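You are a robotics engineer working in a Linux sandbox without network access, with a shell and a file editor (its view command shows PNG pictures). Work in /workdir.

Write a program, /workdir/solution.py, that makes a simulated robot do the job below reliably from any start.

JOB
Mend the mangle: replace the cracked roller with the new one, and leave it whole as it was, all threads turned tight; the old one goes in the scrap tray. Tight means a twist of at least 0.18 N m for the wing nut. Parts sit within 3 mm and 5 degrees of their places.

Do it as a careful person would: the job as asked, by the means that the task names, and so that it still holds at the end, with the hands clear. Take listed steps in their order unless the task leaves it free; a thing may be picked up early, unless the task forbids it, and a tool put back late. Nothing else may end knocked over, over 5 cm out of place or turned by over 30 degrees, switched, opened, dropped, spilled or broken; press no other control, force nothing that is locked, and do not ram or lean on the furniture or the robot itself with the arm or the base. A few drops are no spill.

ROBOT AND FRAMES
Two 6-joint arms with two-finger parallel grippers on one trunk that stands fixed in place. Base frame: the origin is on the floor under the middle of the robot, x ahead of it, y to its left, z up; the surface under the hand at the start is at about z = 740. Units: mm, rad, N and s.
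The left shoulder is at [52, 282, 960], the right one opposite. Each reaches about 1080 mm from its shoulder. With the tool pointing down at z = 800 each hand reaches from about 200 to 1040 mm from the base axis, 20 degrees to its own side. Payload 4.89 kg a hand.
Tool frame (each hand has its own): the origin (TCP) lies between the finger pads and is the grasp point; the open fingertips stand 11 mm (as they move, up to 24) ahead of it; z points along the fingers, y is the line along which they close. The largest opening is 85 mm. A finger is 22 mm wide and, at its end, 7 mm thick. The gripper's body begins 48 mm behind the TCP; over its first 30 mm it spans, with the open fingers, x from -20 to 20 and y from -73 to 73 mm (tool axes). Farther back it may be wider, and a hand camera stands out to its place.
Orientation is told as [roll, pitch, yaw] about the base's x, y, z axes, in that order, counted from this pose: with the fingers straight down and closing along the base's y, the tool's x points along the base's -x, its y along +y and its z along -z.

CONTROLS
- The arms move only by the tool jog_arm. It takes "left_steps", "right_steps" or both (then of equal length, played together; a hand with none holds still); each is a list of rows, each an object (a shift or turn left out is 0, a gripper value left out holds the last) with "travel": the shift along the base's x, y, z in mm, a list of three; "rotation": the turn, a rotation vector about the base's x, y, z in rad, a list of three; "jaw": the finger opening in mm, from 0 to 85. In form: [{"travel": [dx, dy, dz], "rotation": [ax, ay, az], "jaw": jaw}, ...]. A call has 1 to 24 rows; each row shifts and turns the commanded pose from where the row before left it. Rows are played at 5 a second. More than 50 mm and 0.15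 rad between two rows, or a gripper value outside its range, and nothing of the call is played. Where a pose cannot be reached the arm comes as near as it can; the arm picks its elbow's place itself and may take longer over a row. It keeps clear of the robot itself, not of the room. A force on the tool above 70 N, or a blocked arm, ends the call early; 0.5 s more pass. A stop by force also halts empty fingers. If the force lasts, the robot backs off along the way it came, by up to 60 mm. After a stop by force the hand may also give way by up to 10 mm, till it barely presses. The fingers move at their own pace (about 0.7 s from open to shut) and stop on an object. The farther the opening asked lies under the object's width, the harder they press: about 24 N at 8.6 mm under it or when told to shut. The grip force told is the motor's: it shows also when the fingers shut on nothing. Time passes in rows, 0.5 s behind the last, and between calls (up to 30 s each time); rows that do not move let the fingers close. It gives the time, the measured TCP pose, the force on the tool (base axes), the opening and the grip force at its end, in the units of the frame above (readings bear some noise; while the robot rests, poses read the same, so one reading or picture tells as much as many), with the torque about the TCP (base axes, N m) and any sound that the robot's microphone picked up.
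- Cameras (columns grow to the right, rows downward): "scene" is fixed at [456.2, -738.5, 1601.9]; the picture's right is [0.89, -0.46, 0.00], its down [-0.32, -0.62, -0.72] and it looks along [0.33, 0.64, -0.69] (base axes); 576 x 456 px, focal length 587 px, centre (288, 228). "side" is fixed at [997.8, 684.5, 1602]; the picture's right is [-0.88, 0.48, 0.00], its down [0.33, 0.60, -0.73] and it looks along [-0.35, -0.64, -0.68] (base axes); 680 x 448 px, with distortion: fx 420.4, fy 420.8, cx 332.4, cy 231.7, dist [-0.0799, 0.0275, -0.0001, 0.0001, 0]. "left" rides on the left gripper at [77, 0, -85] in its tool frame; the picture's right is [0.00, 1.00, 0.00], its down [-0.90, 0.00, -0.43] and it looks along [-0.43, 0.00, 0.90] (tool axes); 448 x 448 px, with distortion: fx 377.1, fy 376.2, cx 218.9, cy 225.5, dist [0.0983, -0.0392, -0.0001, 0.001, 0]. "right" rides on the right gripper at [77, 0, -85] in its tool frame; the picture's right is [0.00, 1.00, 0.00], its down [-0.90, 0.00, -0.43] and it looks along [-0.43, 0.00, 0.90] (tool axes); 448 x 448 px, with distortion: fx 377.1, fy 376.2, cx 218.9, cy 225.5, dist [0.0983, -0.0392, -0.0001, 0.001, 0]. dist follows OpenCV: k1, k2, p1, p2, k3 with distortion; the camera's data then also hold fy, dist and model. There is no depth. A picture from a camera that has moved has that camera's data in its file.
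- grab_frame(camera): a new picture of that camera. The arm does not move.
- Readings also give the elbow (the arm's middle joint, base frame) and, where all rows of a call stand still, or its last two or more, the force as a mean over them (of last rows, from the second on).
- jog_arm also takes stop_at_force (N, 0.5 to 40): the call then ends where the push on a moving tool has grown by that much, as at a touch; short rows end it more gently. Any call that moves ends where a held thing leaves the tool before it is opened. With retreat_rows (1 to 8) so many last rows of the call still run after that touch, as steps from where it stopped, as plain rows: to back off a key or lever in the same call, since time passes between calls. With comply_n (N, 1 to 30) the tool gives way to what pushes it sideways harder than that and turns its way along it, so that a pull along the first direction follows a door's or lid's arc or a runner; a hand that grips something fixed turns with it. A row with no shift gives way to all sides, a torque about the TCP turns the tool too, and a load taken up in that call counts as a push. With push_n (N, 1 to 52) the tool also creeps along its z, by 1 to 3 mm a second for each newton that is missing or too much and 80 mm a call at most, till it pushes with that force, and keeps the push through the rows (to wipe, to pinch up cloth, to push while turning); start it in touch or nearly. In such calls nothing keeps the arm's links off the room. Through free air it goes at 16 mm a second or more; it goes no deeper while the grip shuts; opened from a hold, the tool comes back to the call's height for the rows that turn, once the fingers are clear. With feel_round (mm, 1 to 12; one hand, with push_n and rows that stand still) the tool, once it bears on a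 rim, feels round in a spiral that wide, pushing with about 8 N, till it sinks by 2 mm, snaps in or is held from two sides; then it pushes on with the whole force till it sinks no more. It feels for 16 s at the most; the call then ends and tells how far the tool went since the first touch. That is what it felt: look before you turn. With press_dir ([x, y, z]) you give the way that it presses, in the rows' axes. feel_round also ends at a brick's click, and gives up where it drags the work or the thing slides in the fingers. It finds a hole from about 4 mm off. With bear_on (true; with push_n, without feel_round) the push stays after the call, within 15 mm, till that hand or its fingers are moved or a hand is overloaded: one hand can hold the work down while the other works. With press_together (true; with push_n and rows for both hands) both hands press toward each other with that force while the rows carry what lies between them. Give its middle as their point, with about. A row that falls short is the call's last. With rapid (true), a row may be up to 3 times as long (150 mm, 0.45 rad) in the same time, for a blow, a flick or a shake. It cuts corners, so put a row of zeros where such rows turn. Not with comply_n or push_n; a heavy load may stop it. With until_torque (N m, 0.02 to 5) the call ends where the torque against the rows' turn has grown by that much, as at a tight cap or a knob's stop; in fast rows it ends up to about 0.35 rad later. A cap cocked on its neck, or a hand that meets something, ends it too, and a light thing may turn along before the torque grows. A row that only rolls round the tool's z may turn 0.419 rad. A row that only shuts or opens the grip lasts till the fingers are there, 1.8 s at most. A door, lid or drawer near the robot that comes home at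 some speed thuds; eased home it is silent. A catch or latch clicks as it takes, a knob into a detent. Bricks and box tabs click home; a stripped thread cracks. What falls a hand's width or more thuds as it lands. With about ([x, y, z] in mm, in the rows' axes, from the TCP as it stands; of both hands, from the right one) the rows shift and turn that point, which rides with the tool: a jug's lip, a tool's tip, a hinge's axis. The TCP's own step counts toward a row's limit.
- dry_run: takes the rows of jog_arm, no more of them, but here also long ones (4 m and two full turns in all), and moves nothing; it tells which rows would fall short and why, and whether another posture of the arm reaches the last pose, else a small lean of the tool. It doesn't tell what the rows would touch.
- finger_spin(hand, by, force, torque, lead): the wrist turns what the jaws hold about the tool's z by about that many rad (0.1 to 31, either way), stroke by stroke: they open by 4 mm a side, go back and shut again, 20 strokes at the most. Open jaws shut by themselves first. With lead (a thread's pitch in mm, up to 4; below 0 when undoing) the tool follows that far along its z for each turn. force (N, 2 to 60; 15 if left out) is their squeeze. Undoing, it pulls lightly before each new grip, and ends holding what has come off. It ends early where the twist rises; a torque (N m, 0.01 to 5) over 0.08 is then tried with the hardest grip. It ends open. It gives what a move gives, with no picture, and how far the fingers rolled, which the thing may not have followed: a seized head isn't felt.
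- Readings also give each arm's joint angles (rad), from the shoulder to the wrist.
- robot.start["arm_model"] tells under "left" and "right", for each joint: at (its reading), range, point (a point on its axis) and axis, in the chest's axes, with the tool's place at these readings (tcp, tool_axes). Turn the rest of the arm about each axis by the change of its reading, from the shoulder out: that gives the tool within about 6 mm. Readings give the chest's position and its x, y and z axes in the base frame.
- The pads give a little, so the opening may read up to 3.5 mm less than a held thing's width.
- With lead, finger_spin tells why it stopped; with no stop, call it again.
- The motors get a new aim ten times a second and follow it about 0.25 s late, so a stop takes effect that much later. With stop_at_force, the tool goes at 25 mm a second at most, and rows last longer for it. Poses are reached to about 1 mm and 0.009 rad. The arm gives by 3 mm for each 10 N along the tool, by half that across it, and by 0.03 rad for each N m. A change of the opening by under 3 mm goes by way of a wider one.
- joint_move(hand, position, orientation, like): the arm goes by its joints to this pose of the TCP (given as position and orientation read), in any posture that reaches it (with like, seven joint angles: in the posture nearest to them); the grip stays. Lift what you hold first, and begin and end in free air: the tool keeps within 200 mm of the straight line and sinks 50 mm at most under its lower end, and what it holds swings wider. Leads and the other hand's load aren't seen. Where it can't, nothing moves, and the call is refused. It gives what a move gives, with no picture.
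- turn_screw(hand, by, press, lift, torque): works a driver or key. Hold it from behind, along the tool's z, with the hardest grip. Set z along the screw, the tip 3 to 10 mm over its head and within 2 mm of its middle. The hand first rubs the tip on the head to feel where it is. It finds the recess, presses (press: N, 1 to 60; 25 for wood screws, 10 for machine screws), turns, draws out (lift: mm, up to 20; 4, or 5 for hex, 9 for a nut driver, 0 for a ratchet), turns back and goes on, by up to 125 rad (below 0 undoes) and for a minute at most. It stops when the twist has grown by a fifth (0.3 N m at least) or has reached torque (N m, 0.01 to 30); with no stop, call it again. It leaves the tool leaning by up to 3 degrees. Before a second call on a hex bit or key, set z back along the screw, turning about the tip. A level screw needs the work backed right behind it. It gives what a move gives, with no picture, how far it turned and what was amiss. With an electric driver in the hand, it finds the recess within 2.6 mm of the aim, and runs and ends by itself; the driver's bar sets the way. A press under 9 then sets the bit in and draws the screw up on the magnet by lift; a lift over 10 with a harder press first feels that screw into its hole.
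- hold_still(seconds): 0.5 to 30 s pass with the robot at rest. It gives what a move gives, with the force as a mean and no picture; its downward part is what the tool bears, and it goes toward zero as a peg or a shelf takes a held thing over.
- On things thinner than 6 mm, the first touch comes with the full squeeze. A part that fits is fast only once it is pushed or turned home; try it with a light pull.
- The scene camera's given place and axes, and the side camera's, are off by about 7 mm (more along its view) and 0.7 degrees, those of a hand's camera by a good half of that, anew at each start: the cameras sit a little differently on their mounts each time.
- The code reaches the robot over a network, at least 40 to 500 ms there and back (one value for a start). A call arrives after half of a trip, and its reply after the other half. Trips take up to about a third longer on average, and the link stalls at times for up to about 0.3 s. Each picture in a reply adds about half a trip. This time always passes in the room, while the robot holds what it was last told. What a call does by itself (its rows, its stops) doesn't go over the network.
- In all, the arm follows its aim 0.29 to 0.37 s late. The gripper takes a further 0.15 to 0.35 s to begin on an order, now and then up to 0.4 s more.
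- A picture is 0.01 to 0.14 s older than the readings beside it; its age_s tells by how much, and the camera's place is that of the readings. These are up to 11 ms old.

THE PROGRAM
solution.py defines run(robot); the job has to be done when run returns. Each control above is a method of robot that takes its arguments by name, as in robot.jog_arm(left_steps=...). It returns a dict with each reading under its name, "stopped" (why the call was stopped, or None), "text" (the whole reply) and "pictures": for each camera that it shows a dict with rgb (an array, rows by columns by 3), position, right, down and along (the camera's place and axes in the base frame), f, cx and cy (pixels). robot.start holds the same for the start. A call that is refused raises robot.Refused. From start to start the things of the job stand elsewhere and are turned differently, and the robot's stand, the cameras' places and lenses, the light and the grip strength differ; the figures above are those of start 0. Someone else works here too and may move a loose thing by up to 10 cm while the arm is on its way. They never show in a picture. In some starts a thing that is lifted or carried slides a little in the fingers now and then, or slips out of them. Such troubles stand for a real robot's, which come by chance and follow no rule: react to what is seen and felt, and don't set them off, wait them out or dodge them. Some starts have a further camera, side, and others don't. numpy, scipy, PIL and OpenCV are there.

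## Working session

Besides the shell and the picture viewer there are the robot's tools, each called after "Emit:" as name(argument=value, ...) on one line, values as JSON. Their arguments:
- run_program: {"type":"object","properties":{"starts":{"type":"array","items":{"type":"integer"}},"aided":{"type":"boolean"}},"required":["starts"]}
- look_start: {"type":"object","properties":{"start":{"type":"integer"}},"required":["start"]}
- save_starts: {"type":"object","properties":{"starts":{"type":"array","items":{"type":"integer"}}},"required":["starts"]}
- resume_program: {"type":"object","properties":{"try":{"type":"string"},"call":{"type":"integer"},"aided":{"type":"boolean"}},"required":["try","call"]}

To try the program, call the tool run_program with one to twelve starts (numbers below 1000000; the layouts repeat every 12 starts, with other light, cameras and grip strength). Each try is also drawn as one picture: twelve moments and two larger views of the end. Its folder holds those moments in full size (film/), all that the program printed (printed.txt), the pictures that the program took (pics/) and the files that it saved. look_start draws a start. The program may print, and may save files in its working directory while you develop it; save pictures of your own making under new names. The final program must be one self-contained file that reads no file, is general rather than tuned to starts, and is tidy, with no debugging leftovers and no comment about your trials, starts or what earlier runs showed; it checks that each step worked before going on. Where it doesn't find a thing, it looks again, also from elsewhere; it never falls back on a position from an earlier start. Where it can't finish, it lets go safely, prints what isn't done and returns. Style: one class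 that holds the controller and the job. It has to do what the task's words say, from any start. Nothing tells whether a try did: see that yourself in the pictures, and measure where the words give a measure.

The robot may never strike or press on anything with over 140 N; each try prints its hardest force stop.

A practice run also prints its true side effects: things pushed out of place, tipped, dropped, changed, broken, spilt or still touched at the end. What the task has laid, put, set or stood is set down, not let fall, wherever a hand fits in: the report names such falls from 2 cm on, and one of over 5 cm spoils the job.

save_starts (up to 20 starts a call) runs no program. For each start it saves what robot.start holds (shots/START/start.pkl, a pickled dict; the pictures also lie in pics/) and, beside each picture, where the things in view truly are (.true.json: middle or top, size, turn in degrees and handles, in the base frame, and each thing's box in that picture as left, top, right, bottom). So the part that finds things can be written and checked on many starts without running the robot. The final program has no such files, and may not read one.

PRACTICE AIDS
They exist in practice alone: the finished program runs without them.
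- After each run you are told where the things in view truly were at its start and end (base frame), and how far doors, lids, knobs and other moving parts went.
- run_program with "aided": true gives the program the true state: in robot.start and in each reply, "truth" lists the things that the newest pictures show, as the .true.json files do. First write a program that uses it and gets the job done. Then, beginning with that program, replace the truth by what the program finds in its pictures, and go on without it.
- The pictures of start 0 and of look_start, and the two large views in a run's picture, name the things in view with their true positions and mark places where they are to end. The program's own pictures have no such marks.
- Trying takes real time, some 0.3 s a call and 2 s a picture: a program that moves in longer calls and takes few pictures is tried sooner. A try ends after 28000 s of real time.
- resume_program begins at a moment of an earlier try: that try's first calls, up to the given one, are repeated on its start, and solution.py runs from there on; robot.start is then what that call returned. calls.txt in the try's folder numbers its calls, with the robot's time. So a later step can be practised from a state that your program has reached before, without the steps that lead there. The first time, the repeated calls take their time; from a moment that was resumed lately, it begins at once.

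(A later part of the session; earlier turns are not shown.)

```bash
cd /workdir && wc -l src/*.py && ls dev
```

```text
  154 src/a_geom.py
  132 src/b_parts.py
  257 src/c_vis.py
 1053 src/d_job.py
 1596 total
base.py
cal.pkl
crop.py
dims.py
e1.py
e10.py
e2.py
e3.py
e4.py
e5.py
e6.py
e7.py
e8.py
e9.py
ed.py
ends.py
hook.py
lg
lib.py
marks.py
mk.sh
off.py
res.py
sheet.py
t1.py
t2.py
t3.py
t4.py
t5.py
t6.py
t_chain.py
t_find.py
t_plan.py
why.py
x_drop.py
x_feel.py
x_torque.py
```

```bash
cd /workdir && cat src/a_geom.py src/b_parts.py
```

```text
"""Mend the mangle: swap the cracked roller for the new one and put all back together.

Every thing is a union of convex pieces of known size. Things are found by matching their
outlines in the hand cameras' pictures, and the same shapes keep the hands from hitting them.
Poses are 4x4 matrices in the base frame; units are mm, rad, N and N m.
"""
from contextlib import suppress
from functools import lru_cache
from itertools import islice, product
from types import SimpleNamespace

import cv2
import numpy as np
from scipy.spatial import ConvexHull
from scipy.spatial.transform import Rotation

PI = np.pi
X, Y, Z = np.eye(3)
BOTH = (1, -1)


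# ---------------------------------------------------------------- poses

def shift(vector):
    pose = np.eye(4)
    pose[:3, 3] = vector
    return pose


def turn(rotation_vector):
    pose = np.eye(4)
    pose[:3, :3] = cv2.Rodrigues(np.asarray(rotation_vector, float))[0]
    return pose


def inverse(pose):
    return np.linalg.inv(pose)


def place_of(pose):
    return pose[:3, 3].copy()


def transform(pose, points):
    return np.asarray(points) @ pose[:3, :3].T + pose[:3, 3]


def length(vector):
    return np.linalg.norm(vector, axis=-1)


def unit(vector):
    return vector / (np.linalg.norm(vector, axis=-1, keepdims=True) + 1e-9)


def rotation_between(start, end):
    return Rotation.from_matrix(end[:3, :3] @ start[:3, :3].T).as_rotvec()


def angle_between(a, b):
    return np.arccos(np.clip(unit(a) @ unit(b), -1, 1))


def swing(a, b):
    """The rotation vector that takes direction a to direction b the shortest way."""
    return unit(np.cross(a, b)) * angle_between(a, b)


# ---------------------------------------------------------------- shapes

def box(xs, ys, zs):
    return np.array(list(product(xs, ys, zs)), float)


def rod(axis, centre, *rings, sides=20):
    """A round piece along a main axis; each ring is (place along the axis, radius)."""
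    angles = np.arange(sides) * 2 * PI / sides
    circle = np.outer(np.cos(angles), np.roll(axis, 1)) + np.outer(np.sin(angles), np.roll(axis, 2))
    return np.vstack([centre + along * axis + radius * circle for along, radius in rings])


def hull(*pieces):
    return np.vstack(pieces)


def pair(*pieces):
    """The pieces, and their copies half a turn round the z axis."""
    return [piece * (side, side, 1) for piece in pieces for side in BOTH]


def depths(shape, points):
    """How far each point lies outside the shape; below zero inside it."""
    heights = points @ shape.planes[:, :3].T + shape.planes[:, 3]
    return np.maximum.reduceat(heights, shape.firsts, axis=1).min(axis=1)


def solid(pieces, spacing):
    """Convex pieces as planes, points along their edges and spots on their faces."""
    planes, edges, spots = [], [], []
    for corners in pieces:
        body = ConvexHull(corners)
        normals = body.equations[:, :3]
        planes.append(np.unique(body.equations.round(5), axis=0))
        for face, triangle in enumerate(corners[body.simplices]):
            area = length(np.cross(*(triangle[1:] - triangle[0]))) / 2
            for k in range(int(area / (2 * spacing) ** 2 + face * 0.618 % 1)):
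                u, v = np.sqrt((k * 0.755 + 0.45) % 1), (k * 0.570 + 0.5) % 1
                spots.append(((1 - u, u * v, u - u * v) @ triangle, normals[face]))
            for corner, other in enumerate(body.neighbors[face]):
                if other > face and normals[face] @ normals[other] < 0.9999:
                    a, b = np.delete(triangle, corner, axis=0)
                    count = max(1, round(length(b - a) / spacing))
                    edges += [(a + (b - a) * (k + 0.5) / count, unit(b - a), normals[face], normals[other])
                              for k in range(count)]
    shape = SimpleNamespace(pieces=pieces, planes=np.vstack(planes), corners=np.vstack(pieces),
                            firsts=np.cumsum([0] + [len(p) for p in planes[:-1]]))
    edges, spots = np.array(edges), np.array(spots)
    for a, b in ((2, 3), (3, 2)):
        edges = edges[depths(shape, edges[:, 0] + 0.3 * edges[:, a] - 0.1 * edges[:, b]) > 0]
    shape.spots = spots[depths(shape, spots[:, 0] + 0.3 * spots[:, 1]) > 0]
    shape.points, shape.tangents, shape.normals = edges[:, 0], edges[:, 1], edges[:, 2:]
    shape.sharp = (edges[:, 2] * edges[:, 3]).sum(axis=1) < 0.75
    shape.radius = length(shape.corners).max()
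    return shape


def hidden(shape, points, eye):
    """Which of the points the shape hides from the eye, all in the shape's frame."""
    result = np.zeros(len(points), bool)
    near = length(np.cross(eye, unit(points - eye))) < shape.radius
    if near.any():
        at_point = (points[near] @ shape.planes[:, :3].T + shape.planes[:, 3] + 0.1).astype(np.float32)
        slope = (shape.planes[:, :3] @ eye + shape.planes[:, 3]).astype(np.float32) - at_point
        crossing = -at_point / np.where(slope == 0, 1e-6, slope)
        enter = np.maximum.reduceat(np.where(slope < 0, crossing, 0), shape.firsts, axis=1)
        leave = np.minimum.reduceat(np.where(slope < 0, 1, crossing), shape.firsts, axis=1)
        result[near] = (np.maximum(enter, 0) < np.minimum(leave, 1)).any(axis=1)
    return result


def gap(shape, pose, other, other_pose):
    """About how far two shapes are apart; below zero where they overlap."""
    nearest = 60.0
    for a, b, relative in ((shape, other, inverse(other_pose) @ pose), (other, shape, inverse(pose) @ other_pose)):
        points = transform(relative, a.points)
        close = ((points > b.corners.min(axis=0) - 30) & (points < b.corners.max(axis=0) + 30)).all(axis=1)
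        if close.any():
            nearest = min(nearest, depths(b, points[close]).min())
    return nearest


def lowest(shape, pose):
    return transform(pose, shape.corners)[:, 2].min()


# ---------------------------------------------------------------- the mangle and its parts
# The mangle's frame stands on the table under its middle, with y along the rollers and z up.
# Each part has its own frame in its middle, turned as it sits in the mangle.

STUD = np.array([-18.0, 112.0, 0.0])
FRAME_TOP = 175.3
STUD_TOP = 200.6
PITCH = 1.0
THREAD = 6.0
HALF_TURN = turn(PI * Z)

UPRIGHT = (102.5, 121.6)
FRAME = [box((-70, 70), (-134, 134), (0, 14.4)), rod(Y, 60.4 * Z, (-98.7, 21), (98.7, 21), sides=28)] + pair(
    hull(box((-49.8, 49.8), UPRIGHT, (14.4, 23.6)), box((-26.8, 26.8), UPRIGHT, (59.4,))),
    box((-26.8, 26.8), UPRIGHT, (59.4, 94.5)),
    *[hull(box((8.5 * side, 26.8 * side), UPRIGHT, (94.5, 168.2)),
           box((11.4 * side, 26.8 * side), (103.5, 120.6), (FRAME_TOP,))) for side in BOTH])
STUDS = pair(rod(Z, STUD, (FRAME_TOP, 3), (STUD_TOP, 3), sides=10))
CRANK = [rod(Y, 60 * Z, (-141, 8), (-122, 8), sides=12), box((-9, 9), (-149, -141), (17, 70)),
         rod(Y, 24 * Z, (-190, 7), (-149, 7), sides=12)]
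ROLLER = [rod(Y, 0, (-99.6, 19), (-97.8, 21), (97.8, 21), (99.6, 19), sides=24),
          rod(Y, 0, (-125.6, 8), (125.6, 8), sides=12)]
BLOCK = [box((-7.9, 7.9), (-10.9, 10.9), (-2.2, 18.7)),
         hull(box((-8, 8), (-9, 9), (-16, -2.2)), box((-6, 6), (-7.5, 7.5), (-19,)))
         ] + pair(box((-14, 14), (10.9, 14.6), (-2.2, 18.7)))
LEAF = [box((-7.2, 7.2), (y,), (z - 4.2, z)) for y, z in ((13.7, 4.9), (40, 2.3), (65, -2.5), (90, -9), (120, -9))]
SPRING = [box((-10.6, 10.6), (-13.7, 13.7), (-2.8, 13))] + pair(
    box((-13.3, 13.3), (92.9, 99.1), (-13.2, -9)), *[hull(a, b) for a, b in zip(LEAF, LEAF[1:])])
BAR_HOLES = pair(rod(Z, STUD, (-8.2, 4.1), (8.2, 4.1), sides=12))
BAR = [box((-27, 27), (-135, 135), (-8, 8))] + BAR_HOLES
WING = ((6, -9.4), (9.3, -9.4), (18.8, 3.1), (17.9, 11), (11.9, 11), (6, 0.7))
NUT = [rod(Z, 0, (-11, 8.5), (1.2, 6.8), sides=24), rod(Z, 0, (-11.2, 3.4), (1.4, 3.4), sides=12)] + pair(
    hull(*[box((-1.9, 1.9), (y,), (z,)) for y, z in WING]))
TRAY = [box((-46, 46), (-141, 141), (0, 4))] + pair(
    hull(box((43, 46), (-141, 141), (0,)), box((45, 49.5), (-144.5, 144.5), (25,))),
    hull(box((-46, 46), (138, 141), (0,)), box((-49.5, 49.5), (140, 144.5), (25,))))

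# Colours are ranges of log brightness, redness and yellowness, counted from the table's.
STEEL = ((-2.2, -0.07, -0.22), (-0.2, 0.10, 0.16))
WOOD = ((-1.6, 0.07, 0.11), (0.5, 0.20, 0.36))
BLACK = ((-4.0, -0.15, -0.38), (-0.8, 0.05, 0.06))
YELLOW = ((-2.2, 0.14, 0.40), (0.6, 0.42, 0.95))
WHITE = ((-0.9, -0.06, -0.22), (0.8, 0.03, -0.02))
RED = ((-2.5, 0.80, 0.20), (0.2, 2.20, 1.20))
TABLE = ((-0.9, -0.03, -0.05), (0.6, 0.04, 0.08))


def grips(point, closing, width, opening, depth, cost=0.0, leans=None, corners=(0,)):
    """Ways to take hold at a point of a part: tool poses in the part's frame.

    The point lies depth ahead of the TCP, and by one of corners to the side on the pads."""
    start = -Z if abs(closing @ Z) < 0.95 else X
    approach = unit(start - (start @ closing) * closing)
    straight = shift(point)
    straight[:3, :3] = np.column_stack([np.cross(closing, approach), closing, approach])
    leans = np.arange(0, 360, 7.5) if leans is None else leans
    return [SimpleNamespace(pose=straight @ turn(np.radians(lean) * Y) @ side @ shift((corner, 0, -depth)),
                            point=np.array(point), width=width, opening=opening, cost=cost + abs(corner) / 50)
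            for lean in leans for side in (np.eye(4), HALF_TURN) for corner in corners]


def kind(pieces, spacing, colour, rests=(), fitting=(), spare=()):
    """A kind of thing: its shape, the other ways it may lie, and its grips for fitting and for rescue."""
    shape = solid(pieces, spacing)
    is_long = bool(shape.radius > 50)
    step = 4 if is_long else 15
    lies = []
    for rest in [np.eye(4)] + [turn(np.radians(rest)) for rest in rests]:
        rest = shift(-lowest(shape, rest) * Z) @ rest
        lies += [turn(np.radians(yaw) * Z) @ rest for yaw in range(0, 180 if abs(rest[2, 2]) > 0.99 else 360, step)]
    ups = np.unique(np.round([lie[2, :3] * (side, side, 1) for lie in lies for side in BOTH], 6), axis=0)
    return dict(pieces=pieces, shape=shape, colour=colour, lies=lies, ups=ups, cell=spacing * 0.7,
                is_long=is_long, reaches=(13, 10) * is_long + (7, 5, 4, 3, 2, 2),
                fitting_grips=list(fitting), all_grips=list(fitting) + list(spare))


def leaning_lies(thing, pitch):
    """Ways for a long thing to lean on something at this pitch, with one end on the table."""
    rolls = (0,) if thing.pieces is ROLLER else range(0, 180, 45) if thing.pieces is BAR else range(0, 360, 90)
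    rests = [turn(np.radians(pitch) * X) @ turn(np.radians(roll) * Y) for roll in rolls]
    return [shift(-lowest(thing.shape, rest) * Z) @ turn(np.radians(yaw) * Z) @ rest
            for rest in rests for yaw in range(0, 360, 6)]


LEANS = (0, -15, 15, -30, 30)
ROLLS = [turn(np.radians(angle) * Y) for angle in LEANS + (-45, 45)]
ROLLER_WAYS = dict(
    fitting=[grip for roll in ROLLS for y in (0, -14, 14)
             for grip in grips(y * Y, roll[:3, 0], 42, 58, 10, abs(y) / 20, LEANS + (-45, 45))],
    spare=[grip for roll in ROLLS for y in (0, -45, 45)
           for grip in grips(y * Y, roll[:3, 0], 42, 50, 19, 1 + abs(y) / 40, LEANS + (-45, 45))])
KINDS = {
    "new roller": kind(ROLLER, 4, WHITE, **ROLLER_WAYS),
    "cracked roller": kind(ROLLER, 4, YELLOW, **ROLLER_WAYS),
    "bearing block": kind(
        BLOCK, 2, YELLOW, (180 * X, 90 * X, 90 * Y), grips(8 * Z, Y, 29, 44, 19, leans=LEANS[:3]),
        grips(7 * Z, Y, 29, 44, 14, 0.3) + grips(4 * Z, Y, 29, 40, 19, 0.5)
        + grips((0, 12, 8), X, 28, 42, 14, 0.6) + grips((0, -12, 8), X, 28, 42, 14, 0.6)),
    "leaf spring": kind(
        SPRING, 4, BLACK, (180 * Y, 98 * Y), grips(5 * Z, X, 22, 44, 16, leans=LEANS),
        grips(5 * Z, X, 22, 34, 21, 0.5) + grips(5 * Z, Z, 16, 36, 18, 0.5)
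        + [grip for side in BOTH for grip in grips((0, 45 * side, -1), X, 14, 32, 19, 0.7)
           + grips((0, 78 * side, -8), X, 14, 28, 21, 1.2)
           + grips((0, 52 * side, -2), unit(Z + 0.19 * side * Y), 4, 24, 19, 0.9)]),
    "top bar": kind(
        BAR, 4, WOOD, (180 * Y, 90 * Y), grips(0 * Y, X, 54, 74, 15, leans=LEANS),
        [grip for y in (0, -35, 35, -70, 70) for grip in grips(y * Y, X, 54, 72, 21, 0.3 + abs(y) / 70)]
        + [grip for x in (-15, 15) for y in (0, -35, 35) for grip in grips((x, y, 0), Z, 16, 36, 12, abs(y) / 70)]),
    "wing nut": kind(
        NUT, 1.5, STEEL, (97 * Y, 116 * Y, 180 * Y), grips(6 * Z, X, 4, 26, 21.3, leans=(0,)),
        grips(5 * Z, Y, 37, 52, 20, 0.5, corners=(0, -7, 7)) + grips(-6 * Z, X, 16, 30, 19, 0.7)),
    "scrap tray": kind(TRAY, 5, RED),
}


@lru_cache(maxsize=None)
def hand_shape(opening, with_wrist=False):
    """The gripper in its tool frame, and if asked the room that camera and wrist may take."""
    half = opening / 2
    tip = np.interp(opening, (16, 28, 42, 54, 70, 85), (24.1, 23.6, 22.1, 20.3, 16.5, 11))
    pieces = pair(box((-11, 11), (half, half + 7.5), (tip, tip - 39)),
                  hull(box((-8, 8), (half + 7, half + 13), (tip - 14,)),
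                       box((-8, 8), (half + 7, half + 16), (tip - 39,))),
                  hull(box((-15, 15), (half + 4, half + 18), (tip - 39,)),
                       box((-15, 15), (half + 4, half + 36), (tip - 50, tip - 60)), box((-20, 20), (5, 68), (-80,))))
    pieces += [box((-20, 20), (-40, 40), (-48, -80)), rod(Z, 0, (-70, 39), (-290, 46), sides=12),
               box((-60, -30), (-25, 25), (-62, -112))]
    if with_wrist:
        pieces += [box((35, 97), (-24, 24), (-74, -125)), rod(Z, 0, (-205, 135), (-290, 135), sides=12)]
    return solid(pieces, 6)
```

```bash
cd /workdir && cat src/c_vis.py
```

```text
# ---------------------------------------------------------------- pictures

TINT_GAIN = np.array([1, 2, 2], np.float32)
FAINT_EDGE = 0.05


def camera_pose(picture):
    pose = shift(picture["position"])
    pose[:3, :3] = np.column_stack([picture["right"], picture["down"], picture["along"]])
    return pose


def plain_colour(rgb):
    """The colour of the picture's widest plain stretches; from above the table, that is the table's."""
    smooth = cv2.GaussianBlur(np.log(rgb.astype(np.float32) + 20), (0, 0), 1.5)
    even = cv2.morphologyEx(smooth, cv2.MORPH_GRADIENT, np.ones((3, 3))).max(axis=2) < 0.06
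    room = cv2.distanceTransform(even.astype(np.uint8), cv2.DIST_L2, 3)
    return np.median(rgb[room >= np.percentile(room, 65)], axis=0)


def make_view(picture, pose, table_colour, hands):
    """A picture as brightness and two tints, with the bare table at (1, 0, 0) and the hands masked."""
    balanced = cv2.GaussianBlur(picture["rgb"].astype(np.float32), (0, 0), 0.7) / table_colour
    mix = np.array([[1 / 3, 1 / 3, 1 / 3], [1, -1, 0], [0.5, 0.5, -1]])
    view = SimpleNamespace(image=(balanced @ mix.T).astype(np.float32), pose=pose,
                           masked=np.zeros(balanced.shape[:2], np.uint8),
                           focal=np.array([picture["f"], picture.get("fy", picture["f"])]),
                           centre=np.array([picture["cx"], picture["cy"]]) - 0.5,
                           lens=picture.get("dist", np.zeros(5)))
    for shape, tool in hands:
        for piece in shape.pieces:
            corners = transform(tool, piece)
            if transform(inverse(pose), corners)[:, 2].min() > 5:
                cv2.fillConvexPoly(view.masked, cv2.convexHull(project(view, corners).astype(np.int32)), 255)
    view.masked = cv2.dilate(view.masked, np.ones((7, 7)))
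    view.masked[:4] = view.masked[-4:] = view.masked[:, :4] = view.masked[:, -4:] = 255
    return view


def project(view, points):
    local = (points - view.pose[:3, 3]) @ view.pose[:3, :3]
    flat = np.clip(local[..., :2] / np.maximum(local[..., 2:], 1), -9, 9)
    x, y = flat[..., 0], flat[..., 1]
    k1, k2, p1, p2, k3 = view.lens
    r2 = np.minimum(x * x + y * y, 1)
    scale = 1 + r2 * (k1 + r2 * (k2 + r2 * k3)) + 2 * (p1 * y + p2 * x)
    return np.stack([x * scale + p2 * r2, y * scale + p1 * r2], axis=-1) * view.focal + view.centre


def sample(image, pixels):
    return cv2.remap(image, pixels.astype(np.float32), None, cv2.INTER_LINEAR, borderMode=cv2.BORDER_REPLICATE)


def in_sight(view, points, screens):
    """Which points the view shows; screens are the (shape, pose) of what may stand in the way."""
    u, v = np.clip(project(view, points).round().astype(int), 0, np.array(view.masked.shape[::-1]) - 1).T
    seen = view.masked[v, u] == 0
    for shape, pose in screens:
        back = inverse(pose)
        seen[seen] = ~hidden(shape, transform(back, points[seen]), transform(back, place_of(view.pose)))
    return seen


def outline(shape, pose, eye, creases):
    """Points and tangents of the shape's contour as seen from the eye, with or without its creases."""
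    eye = transform(inverse(pose), eye)
    facing = np.einsum("nkj,nj->nk", shape.normals, eye - shape.points) > 0
    keep = (facing[:, 0] != facing[:, 1]) | (facing[:, 0] & shape.sharp & creases)
    keep[keep] = ~hidden(shape, shape.points[keep], eye)
    return transform(pose, shape.points[keep]), shape.tangents[keep] @ pose[:3, :3].T


def face_spots(shape, pose, eye):
    eye = transform(inverse(pose), eye)
    facing = (shape.spots[:, 1] * unit(eye - shape.spots[:, 0])).sum(axis=1) > 0.3
    return transform(pose, shape.spots[facing, 0])


def edge_weight(square_step, brightness):
    return square_step / (square_step + FAINT_EDGE ** 2 * (0.15 + brightness))


def edge_offsets(view, points, tangents, reach):
    """Look across each edge point for the picture's edge, up to reach pixels away.

    Gives its offset in pixels, its weight from 0 to 1, and the offset that a shift of 1 mm causes."""
    pixels = project(view, points)
    per_mm = project(view, points[:, None] + np.eye(3)) - pixels[:, None]
    along = unit(np.einsum("nj,njk->nk", tangents, per_mm))
    across = along[:, ::-1] * (1, -1)
    steps = np.arange(-reach - 4, reach + 5)
    line = pixels[:, None] + steps[:, None] * across[:, None]
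    profile = sum(sample(view.image, line + side * along[:, None]) for side in (-1, 0, 1)) / 3
    rise = (profile[:, 2:] - profile[:, :-2]) * TINT_GAIN
    slope = length(rise)
    crisp = np.minimum(slope[:, 3:-3], length(rise[:, 3:-3] - (rise[:, :-6] + rise[:, 6:]) / 2))
    before, here, after = slope[:, 2:-4], slope[:, 3:-3], slope[:, 4:-2]
    weight = edge_weight(crisp ** 2, profile[:, 4:-4, 0]) * (here > before) * (here >= after)
    offset = steps[4:-4] + np.clip((after - before) / (2 * np.maximum(2 * here - before - after, 1e-6)), -1, 1)
    merit = weight * crisp ** 0.3 * np.exp(-(offset / reach) ** 2)
    best = np.arange(len(points)), merit.argmax(axis=1)
    return offset[best], weight[best], np.einsum("njk,nk->nj", per_mm, across)


def twist_rows(frame, points, gradients):
    """How the edge offsets change as the points shift and turn with the frame, in its own axes."""
    return np.hstack([gradients @ frame[:3, :3], np.cross(points - frame[:3, 3], gradients) @ frame[:3, :3]])


def twist_between(start, end):
    return np.concatenate([place_of(end) - place_of(start), rotation_between(start, end)]).reshape(2, 3).dot(
        start[:3, :3]).ravel()


def twisted(pose, twist):
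    return pose @ shift(twist[:3]) @ turn(twist[3:])


def edge_terms(view, shape, pose, screens, reach):
    """The shape's visible edge points in a view, with their offsets, robust weights and gradients."""
    points, tangents = outline(shape, pose, place_of(view.pose), True)
    seen = in_sight(view, points, screens)
    if not seen.any():
        return np.zeros((0, 3)), np.zeros(0), np.zeros(0), np.zeros((0, 3))
    offsets, weights, gradients = edge_offsets(view, points[seen], tangents[seen], reach)
    return points[seen], offsets, weights / (1 + (offsets / (0.35 * reach)) ** 2), gradients


def fit(shape, pose, views, screens, slack, frame=None, reaches=(7, 5, 4, 3, 2, 2)):
    """Pull the shape onto the edges in the views.

    Slack tells how far it is likely to be off along and about the axes of the frame."""
    start = shift(place_of(pose)) if frame is None else frame
    frame, relative = start, inverse(start) @ pose
    stiffness = 1 / np.square(slack)
    for reach in reaches:
        matrix, pull = np.diag(stiffness), -stiffness * twist_between(start, frame)
        for view in views:
            points, offsets, weights, gradients = edge_terms(view, shape, frame @ relative, screens, reach)
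            rows = twist_rows(frame, points, gradients)
            matrix += (rows.T * weights) @ rows
            pull += (rows.T * weights) @ offsets
        frame = twisted(frame, np.linalg.solve(matrix, pull))
    return frame @ relative


def likeness(pixels, colour):
    """How well each pixel goes with the colour, from 0 to 1."""
    bright = pixels[..., :1] + 0.03
    values = np.concatenate([np.log(bright), pixels[..., 1:] / bright], axis=-1)
    return np.exp(-np.square((values - np.clip(values, *colour)) / (0.3, 0.05, 0.08)).sum(axis=-1))


def support(shape, pose, views, screens, colour=None, partly=False):
    """How well the views bear out the shape at this pose, from 0 to 1; weak views and weak ends count most."""
    marks, shares = [], []
    for view in views:
        points, tangents = outline(shape, pose, place_of(view.pose), shape.radius < 50)
        seen = in_sight(view, points, screens)
        if seen.sum() < (8 if partly else max(8, 0.15 * len(seen))):
            continue
        offsets, weights, gradients = edge_offsets(view, points[seen], tangents[seen], 2)
        hits = weights * np.exp(-np.square(offsets / np.maximum(1.5, 0.9 * length(gradients))))
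        along = transform(inverse(pose), points[seen])[:, 1] / shape.corners[:, 1].max()
        ends = [hits[side * along > 0.7].mean() for side in BOTH if (side * along > 0.7).sum() > 8]
        mark = (hits.mean() + min(ends + [hits.mean()])) / 2
        if colour:
            spots = face_spots(shape, pose, place_of(view.pose))
            spots = spots[in_sight(view, spots, screens)]
            if len(spots):
                mark *= min(1, 0.3 + likeness(sample(view.image, project(view, spots)[None]), colour).mean())
        marks.append(mark)
        shares.append(seen.mean())
    if not marks:
        return 0.0
    shown = 1 if partly else min(1, 0.4 + 1.5 * sum(shares))
    return shown * np.exp(np.average(np.log(np.add(marks, 0.01)), weights=shares))


def edge_maps(image):
    """How crisp an edge lies near each pixel, for eight directions across it."""
    crisp = (image - cv2.GaussianBlur(image, (0, 0), 3)) * TINT_GAIN
    du, dv = (cv2.Sobel(crisp, -1, *order, scale=0.25) for order in ((1, 0), (0, 1)))
    uu, vv, uv = (du * du).sum(axis=2), (dv * dv).sum(axis=2), (du * dv).sum(axis=2)
    strength = edge_weight(uu + vv, image[..., 0])
    direction = np.arctan2(2 * uv, uu - vv) / 2
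    return [cv2.GaussianBlur(strength * np.cos(direction - k * PI / 8) ** 4, (0, 0), 0.8) for k in range(8)]


def sweep(view, thing, tile, size):
    """Slide the thing's outlines over a square tile of a level surface: (mark, pose) for each way to lie."""
    eye, cell = place_of(view.pose), thing.cell
    span, rim = int(size / 2 / cell) + 1, int(1.6 * thing.shape.radius / cell)
    middle = tile + thing.lies[0][2, 3] * Z
    axis = np.arange(-span - rim, span + rim + 1) * cell
    pixels = project(view, middle + axis[None, :, None] * X + axis[:, None, None] * Y)
    plan = sample(view.image, pixels)
    maps = edge_maps(plan) + [likeness(plan, thing.colour)]
    maps = np.where(sample(view.masked, pixels) == 0, maps, 0.15).astype(np.float32)

    def flatten(points):
        return (eye + (points - eye) * (middle[2] - eye[2]) / (points[:, 2:] - eye[2]) - middle)[:, :2] / cell

    def mean_over(layers, points, most):
        cells = np.clip(flatten(points).round().astype(int), -rim, rim) + rim
        chosen = list(zip(layers, cells))[::len(cells) // most + 1]
        return sum(maps[k, v:v + 2 * span + 1, u:u + 2 * span + 1] for k, (u, v) in chosen) / len(chosen)

    found = []
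    for lie in thing.lies:
        pose = shift(tile) @ lie
        points, tangents = outline(thing.shape, pose, eye, not thing.is_long)
        along = flatten(points + tangents) - flatten(points)
        layers = np.round(np.arctan2(along[:, 0], -along[:, 1]) * 8 / PI).astype(int) % 8
        spots = face_spots(thing.shape, pose, eye)
        marks = mean_over(layers, points, 120) * (0.4 + 0.6 * mean_over([8] * len(spots), spots, 30))
        v, u = np.unravel_index(marks.argmax(), marks.shape)
        found.append((marks[v, u], shift(((u - span) * cell, (v - span) * cell, 0)) @ pose))
    return found


def apart(thing, pose, other):
    """How far the thing's ends and top move from one pose to the other, either way round."""
    marks = np.array([thing.shape.radius * Y, -thing.shape.radius * Y, (0 if thing.pieces is ROLLER else 20) * Z])
    return min(length(transform(pose, marks) - transform(other @ side, marks)).max()
               for side in (np.eye(4), HALF_TURN))


def distinct(thing, found, count):
    """The best poses among (mark, pose) pairs, leaving out near copies."""
    poses = []
    for _, pose in sorted(found, key=lambda item: -item[0]):
        if all(apart(thing, pose, other) > 6 * thing.cell for other in poses):
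            poses.append(pose)
            if len(poses) == count:
                break
    return poses


def search(view, thing, areas, most_places=5):
    """Rough poses of the thing in a view, lying in one of the level areas (middle, half width)."""
    size = 50 * thing.cell + 40
    found = []
    for middle, half in areas:
        count = int(np.ceil(2 * half / size))
        for u, v in product((np.arange(count) - (count - 1) / 2) * size, repeat=2):
            tile = middle + u * X + v * Y
            if in_sight(view, tile + box((-1, 0, 1), (-1, 0, 1), (0,)) * size / 3, []).any():
                found += [(mark, np.append(pose[:2, 3], tile[2])) for mark, pose in sweep(view, thing, tile, size)]
    places = []
    for _, place in sorted(found, key=lambda item: -item[0]):
        if len(places) < most_places and all(length(place - other) > thing.shape.radius / 2 for other in places):
            places.append(place)
    return [pose for rank, place in enumerate(places)
            for pose in distinct(thing, sweep(view, thing, place, 16 * thing.cell), 6 - rank)]
```

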